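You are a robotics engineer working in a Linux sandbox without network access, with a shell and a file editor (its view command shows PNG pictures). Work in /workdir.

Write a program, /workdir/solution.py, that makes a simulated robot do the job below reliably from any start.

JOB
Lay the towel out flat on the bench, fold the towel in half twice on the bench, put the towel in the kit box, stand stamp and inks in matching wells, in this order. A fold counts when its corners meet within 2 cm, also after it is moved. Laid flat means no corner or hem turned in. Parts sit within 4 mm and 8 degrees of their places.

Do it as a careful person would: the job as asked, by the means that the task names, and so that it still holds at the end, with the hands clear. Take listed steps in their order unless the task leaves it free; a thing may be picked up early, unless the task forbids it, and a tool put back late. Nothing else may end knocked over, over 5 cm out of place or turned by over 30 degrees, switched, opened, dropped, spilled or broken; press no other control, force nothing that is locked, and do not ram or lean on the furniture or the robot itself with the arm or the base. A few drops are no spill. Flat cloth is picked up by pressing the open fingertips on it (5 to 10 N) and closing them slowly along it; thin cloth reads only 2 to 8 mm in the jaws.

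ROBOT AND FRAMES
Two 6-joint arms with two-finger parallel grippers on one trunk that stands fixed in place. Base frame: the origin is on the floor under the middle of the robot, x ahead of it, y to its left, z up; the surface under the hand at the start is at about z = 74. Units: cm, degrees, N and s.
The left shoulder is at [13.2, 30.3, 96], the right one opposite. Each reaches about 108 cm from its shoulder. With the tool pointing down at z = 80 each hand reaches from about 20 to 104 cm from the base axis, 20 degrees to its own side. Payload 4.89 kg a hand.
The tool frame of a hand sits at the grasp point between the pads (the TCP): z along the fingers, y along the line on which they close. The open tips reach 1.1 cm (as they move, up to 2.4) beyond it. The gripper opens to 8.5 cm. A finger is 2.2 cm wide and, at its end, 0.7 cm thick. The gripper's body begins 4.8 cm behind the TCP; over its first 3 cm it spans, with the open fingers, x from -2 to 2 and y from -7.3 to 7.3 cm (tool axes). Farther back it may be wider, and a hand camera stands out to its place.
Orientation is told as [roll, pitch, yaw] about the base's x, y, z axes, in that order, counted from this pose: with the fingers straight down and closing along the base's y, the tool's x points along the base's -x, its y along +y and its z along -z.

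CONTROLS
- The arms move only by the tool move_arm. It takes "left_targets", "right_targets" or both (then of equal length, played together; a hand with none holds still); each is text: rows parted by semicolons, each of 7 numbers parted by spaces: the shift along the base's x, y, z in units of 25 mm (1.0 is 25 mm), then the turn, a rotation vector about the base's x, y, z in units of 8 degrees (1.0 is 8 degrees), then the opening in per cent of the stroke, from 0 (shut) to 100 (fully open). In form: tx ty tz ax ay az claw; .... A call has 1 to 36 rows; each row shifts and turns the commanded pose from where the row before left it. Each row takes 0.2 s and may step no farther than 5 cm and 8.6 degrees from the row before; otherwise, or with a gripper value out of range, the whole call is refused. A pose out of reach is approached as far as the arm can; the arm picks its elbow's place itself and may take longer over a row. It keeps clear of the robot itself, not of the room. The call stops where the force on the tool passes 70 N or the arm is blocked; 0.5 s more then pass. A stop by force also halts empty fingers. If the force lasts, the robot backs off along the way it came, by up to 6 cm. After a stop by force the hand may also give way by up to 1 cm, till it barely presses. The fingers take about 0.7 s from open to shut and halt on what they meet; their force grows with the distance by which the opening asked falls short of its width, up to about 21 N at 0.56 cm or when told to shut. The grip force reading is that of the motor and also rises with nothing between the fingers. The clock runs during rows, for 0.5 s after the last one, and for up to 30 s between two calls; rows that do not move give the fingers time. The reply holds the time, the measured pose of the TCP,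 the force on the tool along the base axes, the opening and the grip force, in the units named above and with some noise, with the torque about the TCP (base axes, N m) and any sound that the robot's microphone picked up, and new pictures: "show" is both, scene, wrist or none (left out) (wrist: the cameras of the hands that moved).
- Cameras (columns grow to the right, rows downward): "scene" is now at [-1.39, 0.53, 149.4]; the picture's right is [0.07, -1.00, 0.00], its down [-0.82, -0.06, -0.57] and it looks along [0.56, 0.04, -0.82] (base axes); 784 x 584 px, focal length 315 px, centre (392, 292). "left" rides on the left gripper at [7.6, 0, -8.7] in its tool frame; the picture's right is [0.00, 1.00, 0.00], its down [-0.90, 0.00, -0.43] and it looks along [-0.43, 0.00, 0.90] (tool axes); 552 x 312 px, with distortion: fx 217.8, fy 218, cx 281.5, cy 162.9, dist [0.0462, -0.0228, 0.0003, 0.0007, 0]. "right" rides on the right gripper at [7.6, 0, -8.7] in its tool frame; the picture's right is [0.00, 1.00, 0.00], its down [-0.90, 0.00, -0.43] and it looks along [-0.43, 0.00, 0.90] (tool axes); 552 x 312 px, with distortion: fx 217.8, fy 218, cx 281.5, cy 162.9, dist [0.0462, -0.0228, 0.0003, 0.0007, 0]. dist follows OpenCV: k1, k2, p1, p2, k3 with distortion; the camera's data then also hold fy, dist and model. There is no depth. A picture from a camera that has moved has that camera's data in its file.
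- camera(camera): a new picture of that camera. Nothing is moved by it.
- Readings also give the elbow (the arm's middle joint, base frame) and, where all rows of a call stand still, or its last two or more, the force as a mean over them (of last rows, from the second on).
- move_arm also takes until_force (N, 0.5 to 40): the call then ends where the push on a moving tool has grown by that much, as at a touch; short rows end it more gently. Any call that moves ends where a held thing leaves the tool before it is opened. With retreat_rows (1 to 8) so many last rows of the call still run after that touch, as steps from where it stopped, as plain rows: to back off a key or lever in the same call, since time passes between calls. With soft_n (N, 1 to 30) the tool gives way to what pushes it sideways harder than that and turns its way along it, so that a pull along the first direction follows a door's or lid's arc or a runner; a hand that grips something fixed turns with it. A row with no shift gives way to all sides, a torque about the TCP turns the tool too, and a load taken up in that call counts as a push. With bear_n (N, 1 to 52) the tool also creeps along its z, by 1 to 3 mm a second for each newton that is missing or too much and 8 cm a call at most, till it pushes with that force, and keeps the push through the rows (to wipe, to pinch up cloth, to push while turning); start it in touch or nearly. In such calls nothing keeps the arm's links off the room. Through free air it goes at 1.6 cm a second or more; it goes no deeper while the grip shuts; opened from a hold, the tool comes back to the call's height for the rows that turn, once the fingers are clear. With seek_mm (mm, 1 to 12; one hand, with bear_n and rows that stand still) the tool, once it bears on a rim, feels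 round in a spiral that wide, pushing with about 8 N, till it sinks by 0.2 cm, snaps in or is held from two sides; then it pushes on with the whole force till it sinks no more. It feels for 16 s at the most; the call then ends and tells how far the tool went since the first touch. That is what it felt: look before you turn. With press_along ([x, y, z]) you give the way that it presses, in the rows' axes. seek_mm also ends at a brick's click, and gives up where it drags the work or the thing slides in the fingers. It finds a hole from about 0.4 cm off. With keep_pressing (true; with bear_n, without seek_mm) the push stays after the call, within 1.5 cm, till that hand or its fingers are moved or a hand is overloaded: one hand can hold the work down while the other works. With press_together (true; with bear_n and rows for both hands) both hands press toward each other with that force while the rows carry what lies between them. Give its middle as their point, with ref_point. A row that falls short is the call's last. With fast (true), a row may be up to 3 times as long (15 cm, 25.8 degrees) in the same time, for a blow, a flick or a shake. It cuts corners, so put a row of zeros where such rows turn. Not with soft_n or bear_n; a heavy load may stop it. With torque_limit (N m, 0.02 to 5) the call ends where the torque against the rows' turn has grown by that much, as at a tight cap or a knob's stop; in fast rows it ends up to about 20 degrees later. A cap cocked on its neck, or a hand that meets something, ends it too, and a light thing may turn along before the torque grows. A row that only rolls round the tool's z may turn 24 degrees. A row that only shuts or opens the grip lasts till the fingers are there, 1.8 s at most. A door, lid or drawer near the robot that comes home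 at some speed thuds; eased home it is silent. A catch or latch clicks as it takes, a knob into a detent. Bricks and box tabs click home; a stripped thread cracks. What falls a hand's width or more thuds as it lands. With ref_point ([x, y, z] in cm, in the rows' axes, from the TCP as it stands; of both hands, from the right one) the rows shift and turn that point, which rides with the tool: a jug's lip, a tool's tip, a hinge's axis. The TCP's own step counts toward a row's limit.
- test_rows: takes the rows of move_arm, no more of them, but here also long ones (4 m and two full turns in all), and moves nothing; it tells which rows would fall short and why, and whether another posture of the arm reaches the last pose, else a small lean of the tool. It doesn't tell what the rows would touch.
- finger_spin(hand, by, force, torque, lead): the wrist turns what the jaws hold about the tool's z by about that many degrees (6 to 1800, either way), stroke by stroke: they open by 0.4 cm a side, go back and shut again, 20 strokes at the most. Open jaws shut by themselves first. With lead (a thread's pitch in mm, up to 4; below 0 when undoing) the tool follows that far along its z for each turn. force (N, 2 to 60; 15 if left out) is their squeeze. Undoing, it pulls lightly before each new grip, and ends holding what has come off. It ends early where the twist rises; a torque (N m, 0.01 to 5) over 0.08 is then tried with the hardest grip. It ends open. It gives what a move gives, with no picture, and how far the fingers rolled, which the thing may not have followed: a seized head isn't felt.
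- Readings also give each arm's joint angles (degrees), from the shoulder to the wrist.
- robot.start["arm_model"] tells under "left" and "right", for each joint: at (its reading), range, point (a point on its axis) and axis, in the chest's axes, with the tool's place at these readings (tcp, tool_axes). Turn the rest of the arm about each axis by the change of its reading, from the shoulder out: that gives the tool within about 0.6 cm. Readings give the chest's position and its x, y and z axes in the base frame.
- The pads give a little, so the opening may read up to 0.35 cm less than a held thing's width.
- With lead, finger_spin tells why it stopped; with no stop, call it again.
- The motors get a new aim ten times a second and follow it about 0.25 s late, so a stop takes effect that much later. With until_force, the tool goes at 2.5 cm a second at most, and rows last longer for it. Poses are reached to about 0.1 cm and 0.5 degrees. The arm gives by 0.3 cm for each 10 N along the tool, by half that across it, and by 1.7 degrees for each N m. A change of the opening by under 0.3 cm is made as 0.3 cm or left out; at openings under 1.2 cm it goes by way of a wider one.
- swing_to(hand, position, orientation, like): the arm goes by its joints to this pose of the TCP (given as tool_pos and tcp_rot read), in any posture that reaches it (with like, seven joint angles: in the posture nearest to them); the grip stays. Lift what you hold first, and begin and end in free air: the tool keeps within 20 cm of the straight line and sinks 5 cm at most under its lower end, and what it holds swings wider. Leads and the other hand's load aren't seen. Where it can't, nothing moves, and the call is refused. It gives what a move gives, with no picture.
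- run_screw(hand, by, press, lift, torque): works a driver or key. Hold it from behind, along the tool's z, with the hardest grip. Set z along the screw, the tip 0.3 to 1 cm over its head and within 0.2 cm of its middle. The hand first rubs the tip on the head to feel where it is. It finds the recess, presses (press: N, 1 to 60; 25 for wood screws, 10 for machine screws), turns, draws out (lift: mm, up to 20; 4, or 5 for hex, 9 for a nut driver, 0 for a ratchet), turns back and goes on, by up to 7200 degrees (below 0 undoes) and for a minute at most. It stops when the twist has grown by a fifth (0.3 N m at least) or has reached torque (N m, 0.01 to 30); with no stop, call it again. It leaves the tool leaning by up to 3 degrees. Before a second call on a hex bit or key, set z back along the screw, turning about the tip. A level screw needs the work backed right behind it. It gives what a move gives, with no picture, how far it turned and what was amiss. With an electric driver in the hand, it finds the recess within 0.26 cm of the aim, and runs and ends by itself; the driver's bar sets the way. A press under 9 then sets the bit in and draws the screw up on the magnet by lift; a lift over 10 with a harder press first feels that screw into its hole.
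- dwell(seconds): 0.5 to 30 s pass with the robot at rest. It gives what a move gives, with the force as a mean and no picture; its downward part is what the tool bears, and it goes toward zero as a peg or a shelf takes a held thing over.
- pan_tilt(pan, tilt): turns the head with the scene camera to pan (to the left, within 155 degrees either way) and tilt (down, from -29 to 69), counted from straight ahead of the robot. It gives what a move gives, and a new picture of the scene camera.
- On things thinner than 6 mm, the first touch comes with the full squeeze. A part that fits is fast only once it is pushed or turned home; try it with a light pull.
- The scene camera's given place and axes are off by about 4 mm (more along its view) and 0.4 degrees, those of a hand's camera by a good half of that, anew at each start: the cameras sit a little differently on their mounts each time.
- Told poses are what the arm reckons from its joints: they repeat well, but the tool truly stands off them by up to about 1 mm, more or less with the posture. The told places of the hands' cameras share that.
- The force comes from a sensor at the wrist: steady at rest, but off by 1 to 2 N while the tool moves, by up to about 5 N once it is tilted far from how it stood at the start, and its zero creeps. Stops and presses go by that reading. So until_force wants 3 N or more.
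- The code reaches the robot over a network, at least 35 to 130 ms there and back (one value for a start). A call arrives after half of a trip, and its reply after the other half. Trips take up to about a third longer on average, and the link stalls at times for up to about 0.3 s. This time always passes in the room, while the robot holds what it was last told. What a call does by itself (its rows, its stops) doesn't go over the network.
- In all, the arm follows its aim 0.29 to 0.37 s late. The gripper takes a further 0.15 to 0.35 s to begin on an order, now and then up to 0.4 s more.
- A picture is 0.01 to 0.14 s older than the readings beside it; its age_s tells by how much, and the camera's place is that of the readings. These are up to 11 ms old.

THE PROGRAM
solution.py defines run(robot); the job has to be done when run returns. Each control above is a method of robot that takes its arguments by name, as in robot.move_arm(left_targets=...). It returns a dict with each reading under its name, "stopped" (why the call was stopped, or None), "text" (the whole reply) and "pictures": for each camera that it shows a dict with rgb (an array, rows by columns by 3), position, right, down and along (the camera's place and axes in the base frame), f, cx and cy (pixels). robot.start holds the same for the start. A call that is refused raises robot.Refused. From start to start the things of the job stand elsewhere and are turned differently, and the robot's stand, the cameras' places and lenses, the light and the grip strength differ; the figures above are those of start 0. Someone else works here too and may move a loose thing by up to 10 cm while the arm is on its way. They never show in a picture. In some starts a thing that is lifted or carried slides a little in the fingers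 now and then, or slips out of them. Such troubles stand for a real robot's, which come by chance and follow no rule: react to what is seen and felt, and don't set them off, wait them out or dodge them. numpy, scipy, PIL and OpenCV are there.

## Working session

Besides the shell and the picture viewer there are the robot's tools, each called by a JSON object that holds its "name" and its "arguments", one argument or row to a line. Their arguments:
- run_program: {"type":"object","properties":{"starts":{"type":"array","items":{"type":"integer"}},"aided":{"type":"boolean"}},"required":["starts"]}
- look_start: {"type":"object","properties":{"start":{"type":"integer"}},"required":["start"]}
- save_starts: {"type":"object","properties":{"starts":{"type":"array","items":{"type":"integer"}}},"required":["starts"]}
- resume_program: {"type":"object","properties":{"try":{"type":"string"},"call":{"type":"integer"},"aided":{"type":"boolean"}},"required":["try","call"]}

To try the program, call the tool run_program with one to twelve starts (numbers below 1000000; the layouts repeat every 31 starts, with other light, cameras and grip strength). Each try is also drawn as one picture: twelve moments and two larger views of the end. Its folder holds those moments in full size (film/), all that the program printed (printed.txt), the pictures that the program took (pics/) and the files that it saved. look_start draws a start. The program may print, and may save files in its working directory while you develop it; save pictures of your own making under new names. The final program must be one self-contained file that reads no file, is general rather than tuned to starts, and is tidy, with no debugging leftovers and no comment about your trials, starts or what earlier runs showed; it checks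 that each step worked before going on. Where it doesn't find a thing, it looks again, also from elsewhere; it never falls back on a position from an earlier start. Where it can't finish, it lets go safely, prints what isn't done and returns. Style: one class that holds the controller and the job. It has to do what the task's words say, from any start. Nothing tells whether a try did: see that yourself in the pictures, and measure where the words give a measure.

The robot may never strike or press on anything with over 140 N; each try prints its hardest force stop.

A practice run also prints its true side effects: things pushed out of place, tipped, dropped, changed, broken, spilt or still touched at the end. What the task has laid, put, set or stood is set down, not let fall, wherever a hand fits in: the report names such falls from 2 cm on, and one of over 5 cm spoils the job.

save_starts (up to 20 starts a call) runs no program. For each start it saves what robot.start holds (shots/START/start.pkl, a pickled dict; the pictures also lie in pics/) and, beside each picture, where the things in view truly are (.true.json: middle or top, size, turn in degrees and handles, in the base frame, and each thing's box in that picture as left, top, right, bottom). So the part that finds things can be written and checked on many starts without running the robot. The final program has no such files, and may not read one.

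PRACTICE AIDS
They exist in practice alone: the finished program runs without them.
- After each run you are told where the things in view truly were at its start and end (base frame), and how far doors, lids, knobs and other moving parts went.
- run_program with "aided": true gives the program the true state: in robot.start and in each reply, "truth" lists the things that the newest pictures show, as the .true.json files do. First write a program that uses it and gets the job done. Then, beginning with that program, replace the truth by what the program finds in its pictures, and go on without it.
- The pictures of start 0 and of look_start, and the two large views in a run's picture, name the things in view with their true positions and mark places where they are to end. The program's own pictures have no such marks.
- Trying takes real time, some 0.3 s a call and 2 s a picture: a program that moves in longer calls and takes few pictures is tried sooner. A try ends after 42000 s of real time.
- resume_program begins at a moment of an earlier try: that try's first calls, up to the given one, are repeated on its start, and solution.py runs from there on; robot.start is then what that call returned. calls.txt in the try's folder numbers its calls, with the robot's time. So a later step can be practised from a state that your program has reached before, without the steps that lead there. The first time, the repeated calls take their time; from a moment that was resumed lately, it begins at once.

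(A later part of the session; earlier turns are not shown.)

```bash
cd /workdir && for d in runs/0[89][0-9]_* runs/1[012][0-9]_*; do r=${d:5:3}; [ $r -le 082 -o $r = 104 -o $r -ge 124 ] && continue; echo "$r $(grep '^OPS=' $d/solution.py | tail -1 | cut -c6-130 | sed 's/ //g')"; done | awk '{k=$2; if(k!=p) print; p=k}'; grep -vE '^\s*(#|$)' dev/q.py | cut -c1-210 | head -32
```

```text
083 hang(1);land((-3,5,15),(0,3.5,15),(3,3.5,15),(3,3.5,45));hang(0,1.2);land((0,3.5,15),s=1.2);hang();land((0,3,30));free();nip(
084 hang(1);land((0,3.5,15));hang(0,1.2);land((0,3.5,15),s=1.2);hang();land((0,3,20));free();nip(1.5,.6,20,3.5,(.7,.7,20));mv((4,
085 hang(1);land((0,3,20));free();P.update(left=j.at([50.8,-3],74,0,(14,0)),right=j.at([64,-3],74,0,(-14,0)));j.move({"right":[j.
086 hang(1);land((0,3,20));free();turn();nip(1.5,.6,20,3.5,(.7,.7,20));mv((0,8,15),(-6,27,15),(10,25,15));mv((17,22,15),(35,8.4,1
087 hang(1);land((-6,3,20));free();turn();nip(-4.5,.6,20,3.5,(-5.3,.7,20));mv((-9,14,15));mv((-1,3,15));free();nip(.5,.6,20,3.5,(
088 '
091 j.box_towel(j.fold_across(strip()))'
093 quick(j,strip())';RUCK='both();to(3,2);pic();to(10,5,1.3);pic();to(10,5,1.3,4.);pic();to(10,3.5,1.6);pic();shut()'
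094 quick(j,j.changed(strip(),sense=-1))';RUCK='both();to(3,2);to(10,5,1.3);to(10,4.2,1.4,3.);shut()'
095 quick(j,j.changed(strip(),sense=-1))';RUCK='both();to(3,3)'
096 j.box_towel(j.fold_across(strip()))'
099 landing(j,strip(),"swing();to((-4,4.5,35),(0,2.5,35));to((4,2.5,35));to((7,1.1,28));to((12,1.1,28));up();swing();to((-
100 quick(j,strip())';RUCK='both();pic();to(6,6);pic();to(3.2,3.2);pic();spread(4.5,7);pic();to(3.2,1.8);pic();shut();
101 c=strip();c.drop-=1.7;quick(j,c)';RUCK='both(8.0);pic();to(6,6);pic()'
102 c=strip();c.drop-=1.7;edge(j,c)';RUCK='both(8.0);to(6,6)'
103 c=strip();c.drop-=1.7;edge(j,c)';RUCK='both(8.0);to(4,4);to(2,2);clear();pic();to(6,6)'
105 j.box_towel(j.fold_across(strip()))'
106 ''walk('left',(3.2,1.2),(3.2,16));hover('left',(2,1.2),(2,8),(2,17));j.find_towel(36)'''
107 ''pic();close();pic();to(3,3);pic();to(6,6);K();pic();hang();pic();fly()''';
108 ''stand(.35,3.7);pic();close();to(6,6);K();pic();hang()''';
109 ''close(25);to(6,6);K();pic();hang()''';
110 ''stand(.35,3.7);close();to(6,6);pic();to(3.2,3.2);pic();regrip(b,.4,2.6,1);pic();regrip(a,.4,2.4);to(6,6);pic();h
111 ''over(-1)''';
112 ''over(1,drag=19)''';
113 ''stand(0,5.4);gather(1.6,.6);to(6,6);pic();hang()''';MORE=-.5
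114 ''stand((.2,.5),5.2);j.picture(a);pic();gather(1.2,.5);to(6,6);pic();hang()''';MORE=-.5
115 ''stand((.2,.5),6.5);close(10,11);pic();to(6,6);pic();hang()''';MORE=.8
116 ''stand((.2,.5),6.5);gather(4.0,.8);to(6,6);pic();hang()''';MORE=-.5
119 ''to(1,4);st(a,.2,4.6);cl(a);to(3.5,4);K();st(b,.5,8.);pic();ga(b,4.0);hs(b,.8);to(6,6);pic();hang()''';MORE=-.5
120 ''stand((.2,.5),4.4);gather(2.0,.35);to(6,6);K();pic();hang()''';MORE=-.5
121 ''stand((.2,.5),4.4);gb(2.0);again(4.0);gb(0.);to(6,6);K();pic();hang()''';MORE=.3
122 ''stand((.2,.5),8.2);gb(3.5);again(8.2,3.2);K();gb(2.0);gb(0.,4);to(4,4);pic();hang(21)''';MORE=0
123 ''to(1,4);st(a,.2,6.4);cl(a);to(3.5,4);K();st(b,.5,8.2);ga(b,3.5);mv(b,3.2);j.set_jaws([b],8.2);st(b,0,8.2);ga(b,2.
SETUP={'105_start25:23':([70.2,10.3],256.8,[2,1,0,3])}
_log=log
def log(*a):
    _log(*a)
    if str(a[0])[:4] in('>> K','>> V'): print(' '.join(map(str,a))[5:])
@resumed
def run(j):
    j.limit=5000; j.picture('scene'); m,hd,j.order=SETUP[j.key]; c=j.crease_at(np.array(m),hd,48.4,17.6,2); c.drop-=MORE
    j.plan=p=j.plan_lift(c); j.phase='f2'; j.leg=1; P={h:g.pose for h,g in p.holds[0].items()}; way=j.toward(hd); hem=j.leftward(way); a,b=sorted(HANDS,key=lambda h:P[h][:2]@hem)
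    def K(): K_(j,'pin')
    def close(f=10,rows=9): j.stroke(dict.fromkeys(HANDS,0*way),0.,f,(4,rows,3)); K()
    def to(za,zb): j.go({a:[j.shifted(P[a],z=74+za)],b:[j.shifted(P[b],z=74+zb)]},step=1.2)
    def stand(off,op):
        for h,o in zip((a,b),off): P[h]=j.shifted(P[h],o*way)
        j.go({h:[j.shifted(j.pose(h),z=75),j.shifted(P[h],z=75)] for h in HANDS},opening=op); j.settle(P); K()
    def gather(to,z,f=10):
        j.stroke(dict.fromkeys(HANDS,0*way),to,f,(4,8,3)); K(); pic(); print([round(j.pose(h)[2],2) for h in HANDS])
        any(j.move({h:[j.shifted(P[h],z=74+z)] for h in HANDS},step=.5) for _ in range(3)); j.set_jaws(HANDS,0.); K(); pic()
    def mv(h,z,**k): any(j.move({h:[j.shifted(P[h],z=74+z)]},step=1.,**k) for _ in range(3))
    def st(h,off,op): P[h]=j.shifted(P[h],off*way); mv(h,1.5,opening=op); j.settle({h:P[h]})
    def cl(h,to=0.,f=10): j.stroke({h:0*way},to,f,(4,9,3)); K()
    def ga(h,to,f=10): cl(h,to,f); pic()
    def hs(h,z): mv(h,z); j.set_jaws([h],0.); K(); pic()
    def gb(to,f=10): j.stroke(dict.fromkeys(HANDS,0*way),to,f,(4,8,3)); K(); pic()
    def up(z): any(j.move({h:[j.shifted(P[h],z=74+z)] for h in HANDS},step=.5) for _ in range(3))
    def again(op,z=.8): up(z); j.set_jaws(HANDS,op); pic(); j.settle(P)
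    def pic(): j.picture(b)
    def regrip(h,z,op,look=False):
        j.set_jaws([h],op); look and pic(); j.go({h:[j.shifted(P[h],z=74+z)]},step=1.2); look and pic(); j.set_jaws([h],0.); K()
    def hang(z=23.5):
        j.go({h:[j.shifted(P[h],.09*hem*(1 if h==b else -1),74+z-MORE)] for h in HANDS},step=2,ease=6); j.call('dwell',seconds=1.); K_(j,'hang')
    def fly(): j.leg=0; j.fly(p); K_(j,'see')
```

```bash
cd /workdir && cat > dev/st.py <<'E'
import pickle,numpy as np,glob,re
np.set_printoptions(precision=1,suppress=True,linewidth=200)
def states(d):
    f=open(d+'/states.pkl','rb'); S={}
    try:
        while 1: n,c,s,t,m=pickle.load(f); S[n]=(s,t)
    except EOFError: return S
def C(S,n): return np.array(S[n][1]['towel']['own_corners'])
def unit(v): return v/np.linalg.norm(v)
def calls(d): return [(int(l.split()[0]),l.split()[3],l) for l in open(d+'/log.txt') if re.match(r'\d+ t\d+ r\d+ \S',l)]
E
python3 - <<'E'
import sys; sys.path.insert(0,'dev')
from st import *
for d in sorted(glob.glob('runs/133_*')+glob.glob('runs/104_*')):
    L=calls(d); S=states(d); i=[k for k,l in enumerate(L) if 'pinch_ridge' in l[1]]
    if not i: continue
    n0=L[i[0]][0]; seq=[n0]
    for n,name,_ in L[i[0]:i[0]+16]:
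        if name.endswith(('fly','carry','swing_down')): seq.append(n)
        if 'release_ridge' in name: seq.append(n+1); break
    else: continue
    o=[]
    for n in seq:
        k=C(S,n); u=unit(k[1]-k[0]+k[2]-k[3]); o.append('%5.1f'%((k[3]-k[0]+k[2]-k[1])@u/2))
    k=C(S,n0); print(d[5:].replace('_start',':').ljust(7),'face',int(np.sign(np.cross(k[1]-k[0],k[3]-k[0])[2])),*o,'| sides',np.linalg.norm(k-np.roll(k,-1,0),axis=1))
E
```

```text
104:62  face 1   0.7   0.7   1.0   1.1   0.7   0.7 | sides [46.6 34.  46.5 34.4]
104:67  face 1   1.2   1.1   1.3   1.0   1.0 | sides [46.5 33.9 46.5 34.3]
104:70  face 1   1.9   1.4   1.1   1.1   1.3   1.3 | sides [47.3 34.4 44.  33.6]
104:71  face -1   0.8   0.8   0.6   0.6   0.6 | sides [47.1 33.8 47.3 34.3]
104:73  face -1   1.0   1.2   1.0   0.9   0.9   0.8 | sides [46.7 34.3 47.6 33.5]
104:79  face -1  -0.6  -0.5  -0.1  -0.3  -0.3 | sides [46.3 33.9 47.2 33.9]
104:87  face 1  -0.4  -0.1  -0.1  -0.1  -0.1 | sides [47.2 34.3 46.2 34. ]
104:88  face 1   0.0  -0.1  -0.1  -0.1  -0.2  -0.2 | sides [47.3 34.  46.7 34.2]
104:91  face -1   0.3   0.4   0.4   0.3   0.3 | sides [47.4 34.1 46.4 33.8]
133:100 face -1   1.2   1.0   0.8   0.8   0.7   0.7 | sides [46.6 34.  47.  34.2]
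133:104 face -1   1.2   1.0   0.7   0.7   1.3   1.3 | sides [47.1 33.4 46.2 34.2]
133:106 face -1   1.1   1.0   0.9   0.9   0.7   0.7 | sides [45.9 34.1 46.8 33.9]
133:108 face -1  -0.0  -0.1   0.2  -0.1  -0.0 | sides [46.6 34.2 46.6 34.4]
133:109 face 1   0.6   0.6   1.0   1.0   1.0   1.0 | sides [46.1 34.3 47.  33.9]
133:120 face -1   0.6   0.7   0.6   0.6   0.6 | sides [47.2 34.1 46.5 34.4]
133:122 face -1   1.1   0.9   0.9   0.7   0.7 | sides [47.2 34.4 46.6 34.5]
133:94  face -1   1.7   1.4   1.2   1.1   1.1 | sides [47.6 34.  44.9 33.6]
133:95  face 1   1.4   1.1   0.9   0.9   0.8   0.8 | sides [46.8 34.4 47.  33.3]
133:97  face 1   0.0  -0.0   0.2   0.1   0.0 | sides [46.2 34.3 47.2 34.2]
```

```bash
cd /workdir; wc -l src/*; cat src/00_head.py src/10_arm.py
```

```text
   151 src/00_head.py
   301 src/10_arm.py
   165 src/20_see.py
   210 src/30_survey.py
   193 src/40_towel_see.py
   445 src/50_towel_hold.py
   116 src/55_smooth.py
   340 src/60_fold.py
   193 src/70_parts.py
  2114 total
"""Lay a towel flat, fold it twice, put it in the kit box, then seat the stamp and the inks.

Units are cm, degrees and N, in the base frame.  A hand's pose is six numbers: the point where
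its shut fingertips meet, its yaw, and its lean (a level vector toward which the fingers point,
as long as the angle by which they leave the vertical).
"""
from itertools import combinations, permutations, product
from types import SimpleNamespace

import cv2
import numpy as np
from scipy import ndimage
from scipy.spatial.transform import Rotation

HANDS = ("left", "right")
SIDE = {"left": 1.0, "right": -1.0}
OTHER = {"left": "right", "right": "left"}
NEAR, FAR = -1, 1               # the towel's two long sides, and the ways toward them

BENCH_Z = 74.0
STROKE = 8.5                    # widest opening of the jaws
TIP = 2.4                       # from the TCP to the shut fingertips
CAMERA_MOUNT = (-7.6, 0.0, 8.7 + TIP)   # a hand's camera, from its fingertips
FINGERTIP_HALVES = (0.9, 0.5)   # of the end face of the shut fingers
WRIST_RANGE = 168.0
MAX_LEAN = 42.0                 # at the bench; with more, the forearm comes down on things
TRUNK_FRONT = 26.0              # a wrist stays ahead of this
NEAREST_HOLD = 32.0             # a crease is carried no nearer to an arm's base
ARM_GAP = 2.5                   # least room between the two arms
ROOM = (15.0, 135.0, -105.0, 115.0)     # x and y bounds of the bench map
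WOOD = np.array([1.17, 1.0, 0.815])     # the bench's colour in a balanced picture
WOOD_WARMTH = 0.35

TOWEL_LONG, TOWEL_SHORT = 47.3, 34.4
TOWEL_AREA = TOWEL_LONG * TOWEL_SHORT
TOWEL_DIAGONAL = float(np.hypot(TOWEL_LONG, TOWEL_SHORT))
PAD_LONG, PAD_SHORT = TOWEL_LONG / 2, TOWEL_SHORT / 2      # the towel, folded twice
FIRM = 0.135                    # jaws narrower than this hold cloth by its very edge
DOUBLED = 0.225                 # jaws wider than this hold more than one layer
FOURFOLD = 0.285                # jaws wider than this hold four layers
WEDGED = 0.62                   # jaws wider than this have cloth standing across them
OUTLINE_STEP = 0.2
PATCH = np.array(list(product(np.linspace(-0.5, 0.5, 9), repeat=2)))    # points all over a unit square
BITES = (2.6, 3.0, 3.8, 4.8)    # how much of a corner a pinch takes in, try after try
TRAIL_WIDTHS = (7, 10, 13, 14, 14, 12, 10, 8, 6)    # room beside a trailed towel, tail to head
FLING = ((-24, 0), (-16, 0), (-8, 0), (0, 0), (0, -2), (-7, -9), (-14, -17), (-17, -20))    # ahead, up
HOVER = 0.12                    # of a smoothing finger above the cloth
GRIP_INSET = 2.2                # of a pinch from the end of a crease
RIDGE_OPENING, WIDE_OPENING, RIDGE_FORCE = 4.6, 8.2, 10
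CREASE_BITES = {1: 2.3, 2: 5.5, 4: 6.3}     # how much of a crease is in the jaws, by the towel's layers
PAD_THICKNESS = 0.4
ROUGH_TOLERANCE, STRIP_TOLERANCE, PAD_TOLERANCE = 3.0, 2.0, 2.0
DABS = np.arange(-6.6, 6.7, 2.2)            # along each half of the first fold
DAB_INSET = 1.3                 # of a dab from the edge of a fold
TAUTNESS = 0.014                # by this share a carried crease is stretched
BAY_REACH = 6.8                 # from the middle of the bay to where the crease is let go
BRINK_ROOM = 28.0               # cloth can hang before a bench that is this far from the robot
# How a lifted crease comes down.  Each stage gives the way still to go and the height, both as
# a share of the hanging length and some cm, and then the tilt of the hands.
OVER_BRINK = ((1, 7, 1, 2, 0), (1, 6, 0.45, 0, 0), (0.6, 3, 0.37, 0, 20), (0.25, 3, 0, 2.5, 30), (0, 0, 0, 1.3, 30))
OVER_WALL = ((1, 7, 1, 1.5, 0), (1, 0, 1, -0.5, 0), (0.2, 0, 0.36, 0, 0), (0, -0.8, 0, 1.3, 0), (0, 0, 0, 1.3, 30))
WITH_SWING = ((1, 15, 1, 2, 0), (1, -3, 1, -6, 15), (0, 0, 0, 1.2, 30))
SWING = ((0.39, 0), (0, 0), (0.5, 0.125), (1, 1))      # shares ahead and down

WELL_PITCH, STAMP_PITCH = 5.4, 5.8
WELL_Z = BENCH_Z + 2.3          # top of the insert that holds the wells
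RING_RADIUS = 2.47
CAP_RADIUS = 1.8
POT_HEIGHT = 4.9
STAMP_SIDE, BLOCK_HEIGHT, STAMP_HEIGHT = 3.8, 2.7, 6.3
KNOB_RADIUS = 1.28
TRAY_Z = BENCH_Z + 0.5          # floor of the tray, and of the box
BOX_HALF, BOX_DEPTH = 14.5, 3.1
BAY_HALVES = np.array([13.8, 10.5])     # of the box's compartment for the towel
INKS = ("red", "yellow", "green", "blue")
PART_HEIGHT = {"stamp": STAMP_HEIGHT, **dict.fromkeys(INKS, POT_HEIGHT)}
GRIP_HEIGHT = {"stamp": BLOCK_HEIGHT, **dict.fromkeys(INKS, 2.4)}    # fingertips above a part's foot


class KitJob:
    """Controls the two arms and carries out the job."""

    def __init__(self, robot):
        self.robot = robot
        self.state = dict(robot.start)
        self.opening = {hand: self.state[hand + "_grip_width"] for hand in HANDS}
        self.arms = {hand: self.measure_arm(robot.start["arm_model"][hand]) for hand in HANDS}
        self.mount_error = {"left": np.zeros(3), "right": np.zeros(3), "scene": np.zeros(3)}
        self.wood_seen = {camera: [] for camera in self.mount_error}
        self.bench = None
        self.box = None
        self.box_home = None
        self.parts = {}
        self.done = []
        self.site = None
        self.towel_near = None
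        self.misses = []
        self.laid = []

    # ------------------------------------------------------------------ small geometry

    @staticmethod
    def changed(record, **fields):
        return SimpleNamespace(**{**vars(record), **fields})

    @staticmethod
    def unit(vector):
        vector = np.asarray(vector, float)
        return vector / np.maximum(np.linalg.norm(vector, axis=-1, keepdims=True), 1e-9)

    @staticmethod
    def heading(vector):
        return float(np.degrees(np.arctan2(vector[1], vector[0])))

    @staticmethod
    def toward(degrees):
        return np.array([np.cos(np.radians(degrees)), np.sin(np.radians(degrees))])

    @staticmethod
    def leftward(vector):
        return np.array([-vector[1], vector[0]])

    @staticmethod
    def wrap(degrees, period=360.0):
        return (degrees + period / 2) % period - period / 2

    @staticmethod
    def gap(a, b):
        return float(np.linalg.norm(np.asarray(a)[:2] - np.asarray(b)[:2]))

    @staticmethod
    def at(point, z, yaw, lean=(0.0, 0.0)):
        return np.array([point[0], point[1], z, yaw, lean[0], lean[1]], float)

    @staticmethod
    def shifted(pose, by=(0.0, 0.0), z=None):
        pose = np.array(pose, float)
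        pose[:2] += by
        if z is not None:
            pose[2] = z
        return pose

    @staticmethod
    def raised(pose, by):
        return pose + [0, 0, by, 0, 0, 0]

    def arc(self, first, last, profile):
        """Poses between two others, each given by its share of the way and its height."""
        return [self.shifted(first + share * (last - first), z=BENCH_Z + height)
                for share, height in profile]

    # ------------------------------------------------------------------ arm model

    def measure_arm(self, model):
        """Link lengths and offsets of one arm, from the robot's own description."""
        points = np.array(model["point"]) + self.state["chest position"]
        normal = np.array(model["axis"][1])
        base, shoulder, _, elbow, wrist, _, flange = points

        def in_plane(vector):
            return np.linalg.norm(vector - normal * (vector @ normal))

        tcp = np.array(model["tcp"]) + self.state["chest position"]
        knuckle = (flange - wrist) @ model["axis"][5]
        return SimpleNamespace(
            base=base, upper=in_plane(elbow - shoulder), fore=in_plane(wrist - elbow),
            offset=(points[5] - base) @ normal, knuckle=abs(knuckle),
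            hand=abs((tcp - wrist) @ model["axis"][6]) + TIP)

    @staticmethod
    def turn_of(pose):
        lean = Rotation.from_rotvec([pose[5], -pose[4], 0.0], degrees=True)
        return lean * Rotation.from_euler("z", pose[3], degrees=True)

    def fingers_of(self, pose):
        angle = np.radians(np.hypot(pose[4], pose[5]))
        return np.append(np.sin(angle) * self.unit(pose[4:6]), -np.cos(angle))

    def pose_of(self, tip, turn):
        fingers = turn.apply([0.0, 0.0, -1.0])
        lean = np.degrees(np.arccos(np.clip(-fingers[2], -1, 1))) * self.unit(fingers[:2])
        pose = self.at(tip, tip[2], 0.0, lean)
        pose[3] = (self.turn_of(pose).inv() * turn).as_rotvec(degrees=True)[2]
        return pose

    def pose(self, hand):
        """The hand's present pose, with its yaw counted the way that the wrist can turn."""
        turn = Rotation.from_euler("xyz", self.state[hand + "_tcp_rot"], degrees=True)
        tip = self.state[hand + "_tool_pos"] + turn.apply([0.0, 0.0, -TIP])
        return self.unwound(hand, self.pose_of(tip, turn))

    def unwound(self, hand, pose):
        joints = self.posture(hand, pose)
        about = joints.bearing + joints.twist
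        return self.at(pose, pose[2], about + self.wrap(pose[3] - about), pose[4:6])

    def posture(self, hand, pose):
        """Where the arm's joints are for a pose, and how much reach it has to spare."""
        arm = self.arms[hand]
        fingers = self.fingers_of(pose)
        knuckle = pose[:3] - arm.hand * fingers
        out = (knuckle - arm.base)[:2]
        skew = np.arcsin(np.clip(arm.offset / np.linalg.norm(out), -1, 1))
        bearing = self.heading(out) - np.degrees(skew)
        ahead = np.append(self.toward(bearing), 0.0)
        normal = np.append(self.toward(bearing + 90), 0.0)
        forward = self.unit(np.cross(fingers, normal))
        corner = knuckle - arm.knuckle * forward
        wrist = corner - arm.offset * normal
        span = np.linalg.norm(wrist - arm.base)
        cosine = (arm.upper ** 2 + span ** 2 - arm.fore ** 2) / (2 * arm.upper * span)
        rise = np.arctan2(wrist[2] - arm.base[2], (wrist - arm.base) @ ahead)
        rise += np.arccos(np.clip(cosine, -1, 1))
        elbow = arm.base + arm.upper * (np.cos(rise) * ahead + [0.0, 0.0, np.sin(rise)])
        return SimpleNamespace(bearing=bearing, spare=arm.upper + arm.fore - span, elbow=elbow,
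                               wrist=wrist, corner=corner, knuckle=knuckle,
                               inboard=arm.offset * normal,
                               cramped=span < 25 or (wrist - arm.base) @ ahead < 15,
                               twist=-self.heading(self.turn_of(pose).inv().apply(forward)))

    def reachable(self, hand, pose):
        return self.posture(hand, pose).spare >= 0.7

    def comfortable(self, hand, pose, spare=1.2):
        """Whether the arm takes a pose with room to spare, in its joints and from the wall."""
        joints = self.posture(hand, pose)
        return (joints.spare >= spare and abs(joints.twist) < WRIST_RANGE and not joints.cramped
                and not self.overhang(hand, pose))

    def overhang(self, hand, pose):
        """By how much a hand is too near the bench's far edge, where a wall may stand."""
        if self.bench is None or pose[:2] @ self.bench.back < self.bench.depth - 35:
            return 0.0
        joints = self.posture(hand, pose)
        bulges = pose[:3] + self.turn_of(pose).apply([CAMERA_MOUNT, (0, 3, 8), (0, -3, 8)])
        bulges = np.vstack([bulges, joints.knuckle, joints.corner])
        return max((bulges[:, :2] @ self.bench.back).max() + 6.0 - self.bench.depth, 0.0)

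    def allowed(self, hand, pose):
        """The nearest pose that is within reach and clear of the wall."""
        pose = self.leaned(hand, pose)
        excess = self.overhang(hand, pose)
        return self.shifted(pose, -excess * self.bench.back) if excess else pose

    def leaned(self, hand, pose, way=None):
        """The pose, leaning just as far as the arm needs (outward unless told), else drawn in."""
        if self.reachable(hand, pose):
            return pose
        outward = self.unit(pose[:2] - self.arms[hand].base[:2])
        way = outward if way is None else way
        along, most = pose[4:6] @ way, np.clip(MAX_LEAN + pose[2] - BENCH_Z - 2, MAX_LEAN, 76)
        room = max(np.sqrt(max(along ** 2 + most ** 2 - pose[4:6] @ pose[4:6], 0)) - along, 0)

        def eased(amount):
            inward, lean = -max(amount - room, 0) * outward, min(amount, room) * way
            return pose + [*inward, 0, 0, *lean]

        low, high = 0.0, room + 30
        for _ in range(9):
            middle = (low + high) / 2
            low, high = (low, middle) if self.reachable(hand, eased(middle)) else (middle, high)
        return eased(high)

    def body(self, hand, pose, opening):
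        """Spheres (x, y, z, radius) that cover the arm and its hand."""
        joints, base = self.posture(hand, pose), self.arms[hand].base
        turn = self.turn_of(pose)
        camera_side, closing, back = turn.apply([[-1, 0, 0], [0, 1, 0], [0, 0, 1]])
        tip, inboard = pose[:3], joints.inboard
        limbs = [(base + inboard, joints.elbow + inboard, 7.5),
                 (joints.elbow + inboard, joints.elbow, 7.5),
                 (joints.elbow, joints.wrist, 5.0),
                 (joints.wrist - 0.1 * inboard, joints.corner, 5.0),
                 (1.2 * joints.corner - 0.2 * joints.knuckle, joints.knuckle, 4.7),
                 (joints.knuckle + 2 * back, tip + 11 * back, 4.7),
                 (tip + 11.5 * back - 2.5 * camera_side, tip + 12 * back + 8 * camera_side, 3.0)]
        for sign in (-1, 1):
            root = tip + 8 * back + sign * (2.5 + 0.3 * opening) * closing
            limbs.append((tip + back + sign * opening / 2 * closing, root, 2.2))
        spheres = []
        for start, end, radius in limbs:
            count = int(np.linalg.norm(end - start) / (0.6 * radius)) + 2
            spheres += [[*centre, radius] for centre in np.linspace(start, end, count)]
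        return np.array(spheres)

    def headroom(self, pose, opening):
        """How far a hand, apart from its fingertips, stays above the bench and what is on it."""
        half = opening / 2
        stations = [(1.1, half + 1.3, 3.0), (2.0, half + 3.0, 5.0), (2.0, 6.4 + 0.22 * half, 8.5),
                    (4.3, 2.5, 11.0)]
        outline = ndimage.zoom(stations, (2.5, 1), order=1)
        points = [(a * x, b * y, z) for x, y, z in outline for a in (-1, 1) for b in (-1, 1)]
        points += [(x, y, z) for x, z in ((-5.5, 10.0), (-9.8, 11.0)) for y in (-2.4, 2.4)]
        points = pose[:3] + self.turn_of(pose).apply(points)
        return float((points[:, 2] - self.ground(points, 1.0)).min())

    def ground(self, points, radius):
        """The height of what lies under these points, or this near to them."""
        return np.select([self.depth_in_bay(points) > radius, self.depth_in_box(points) > -radius,
                          self.clearance(points) < radius, self.on_bench(points) > -radius],
                         [TRAY_Z, TRAY_Z + BOX_DEPTH, TRAY_Z + STAMP_HEIGHT, BENCH_Z])

    def manageable(self, hand, pose, before=None):
        """Whether the arm takes a pose clear of everything, without unwinding its wrist on the way."""
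        joints = self.posture(hand, pose)
        if joints.spare < 0.9 or before is not None and abs(joints.twist - self.posture(hand, before).twist) > 180:
            return False
        bulges = np.array([joints.knuckle, joints.corner, joints.wrist])
        return (joints.knuckle[0] > TRUNK_FRONT and self.comfortable(hand, pose, 0.9)
                and self.gap(joints.knuckle, self.arms[hand].base) > NEAREST_HOLD
                and (pose[2] > BENCH_Z + 15 or self.headroom(pose, 2.0) > 0.7
                     and (bulges[:, 2] - self.ground(bulges, 8.0)).min() > 9))

    def room_between(self, poses, opening=4.0):
        """The clear distance between the two arms at these poses."""
        return self.apart(*(self.body(hand, poses[hand], opening) for hand in HANDS))

    @staticmethod
    def apart(first, second):
        distance = np.linalg.norm(first[:, None, :3] - second[None, :, :3], axis=2)
        return float((distance - first[:, None, 3] - second[None, :, 3]).min())

    def cheapest(self, options, opening):
        """Of each hand's options (a pose and a cost), the best that keep the arms apart, or None."""
        bodies = {}
        for choice in sorted(product(*options.values()), key=lambda both: sum(o.cost for o in both)):
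            for hand, option in zip(options, choice):
                if id(option) not in bodies:
                    bodies[id(option)] = self.body(hand, option.pose, opening)
            if len(choice) == 1 or self.apart(*(bodies[id(option)] for option in choice)) > ARM_GAP:
                return dict(zip(options, choice))
        return None

    # ------------------------------------------------------------------ motion

    def call(self, control, **arguments):
        reply = getattr(self.robot, control)(**arguments)
        self.state.update(reply)
        return reply

    def send(self, rows, **options):
        targets = {hand + "_targets": "; ".join(" ".join(f"{value:.4f}" for value in row)
                                                for row in own) for hand, own in rows.items()}
        return self.call("move_arm", **targets, **options)

    def rows_along(self, hand, poses):
        turns = Rotation.concatenate([self.turn_of(pose) for pose in poses])
        tcp = poses[:, :3] - TIP * turns.apply([0.0, 0.0, -1.0])
        steps = (turns[1:] * turns[:-1].inv()).as_rotvec(degrees=True)
        claw = np.full(len(steps), np.clip(100 * self.opening[hand] / STROKE, 0, 100))
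        return np.column_stack([np.diff(tcp, axis=0) / 2.5, steps / 8, claw])

    def timed(self, paths, step, ease):
        """Turn waypoints into one pose a row, in step for both hands and smoothed over `ease`."""
        routes = {}
        for hand, waypoints in paths.items():
            stops = [self.pose(hand)]
            stops += [self.unwound(hand, self.allowed(hand, pose)) for pose in waypoints]
            legs = [np.linspace(a, b, 13)[1:] for a, b in zip(stops, stops[1:])]
            routes[hand] = np.array(stops[:1] + [self.allowed(hand, p) for p in np.vstack(legs)])
        effort = 1e-6
        for hand, route in routes.items():
            rows = self.rows_along(hand, route)
            effort = np.maximum(effort, np.linalg.norm(rows[:, :3], axis=1) * 2.5 / step)
            effort = np.maximum(effort, np.linalg.norm(rows[:, 3:6], axis=1))
        clock = np.concatenate([[0.0], np.cumsum(effort)])
        ticks = np.linspace(0.0, clock[-1], int(np.ceil(clock[-1])) + 1)
        ticks = np.pad(ticks, ease - 1, mode="edge")
        window = np.ones(ease) / ease
        return {hand: np.column_stack([np.convolve(np.interp(ticks, clock, column), window, "valid")
                                       for column in route.T]) for hand, route in routes.items()}

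    def move(self, paths, step=4.5, ease=2, opening=None, **options):
        """Lead each hand through its waypoints.  True if nothing stopped it and it got there."""
        if opening is not None:
            self.opening.update({hand: opening for hand in paths})
        routes = self.timed(paths, step, ease)
        for first in range(0, len(next(iter(routes.values()))) - 1, 35):
            rows = {}
            for hand, route in routes.items():
                part = route[first + 1:first + 36]
                part = part + np.outer(np.linspace(1, 0, len(part) + 1)[1:],
                                       self.pose(hand) - route[first])
                rows[hand] = self.rows_along(hand, np.vstack([self.pose(hand), part, part[-1]]))
            try:
                if self.send(rows, **options)["stopped"]:
                    return False
            except self.robot.Refused:
                return False
        return all(np.linalg.norm(self.pose(hand)[:3] - route[-1, :3]) < 1.5
                   for hand, route in routes.items())

    def play(self, paths, counts, **options):
        """Lead each hand through its waypoints in one call, with so many rows to each."""
        clock, rows = np.cumsum([0, *counts]), {}
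        for hand, path in paths.items():
            columns = [np.interp(range(clock[-1] + 1), clock, column)
                       for column in np.vstack([self.pose(hand), path]).T]
            rows[hand] = self.rows_along(hand, np.column_stack(columns))
        return self.send(rows, **options)

    def go(self, paths, **options):
        """A move that has to arrive."""
        if not self.move(paths, **options):
            raise RuntimeError(self.state["stopped"] or "a hand did not get to its place")

    def set_jaws(self, hands, opening):
        self.opening.update({hand: opening for hand in hands})
        self.send({hand: [[0, 0, 0, 0, 0, 0, 100 * opening / STROKE]] for hand in hands})

    def width(self, hand):
        return self.state[hand + "_grip_width"]

    def risen(self, hand, z):
        """The hand's pose, upright and at least this high."""
        pose = self.pose(hand)
        return self.at(pose, max(pose[2], z), pose[3])

    def travel(self, goals, over=BENCH_Z + 12, **options):
        """Take empty hands to their goals, high enough to pass over all that is on the bench."""
        def paths():
            return {hand: [self.risen(hand, over), self.shifted(goal, z=max(goal[2], over)), goal]
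                    for hand, goal in goals.items()}

        if len(goals) == 1:
            self.make_way(*paths().popitem())
        if not self.move(paths(), **options):
            if self.state["stopped"]:
                raise RuntimeError(self.state["stopped"])
            self.park(*(hand for hand in HANDS if hand not in self.holding()))
            self.go(paths(), **options)

    def make_way(self, hand, waypoints):
        """Park the idle arm, as far out as need be, if it stands in the way of the working one."""
        idle, stops = OTHER[hand], [self.pose(hand), *waypoints]
        poses = np.vstack([np.linspace(a, b, 5) for a, b in zip(stops, stops[1:])])
        swept = np.vstack([self.body(hand, self.leaned(hand, pose), STROKE) for pose in poses])

        def room(pose):
            return min(self.apart(swept, self.body(idle, pose, STROKE)), 6)

        if room(self.pose(idle)) < 6 and idle not in self.holding():
            spots = [self.shifted(self.parked(idle), [-out / 3, SIDE[idle] * out]) for out in (0, 10, 20)]
            self.go({idle: [self.risen(idle, BENCH_Z + 14), max(spots, key=room)]})

    def parked(self, hand):
        aside = 14.0 if hand == "left" else 4.0
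        return self.at(self.arms[hand].base[:2] + [42.0, aside], BENCH_Z + 26, 0.0)

    def park(self, *hands):
        self.go({hand: [self.risen(hand, BENCH_Z + 14), self.parked(hand)] for hand in hands})
```

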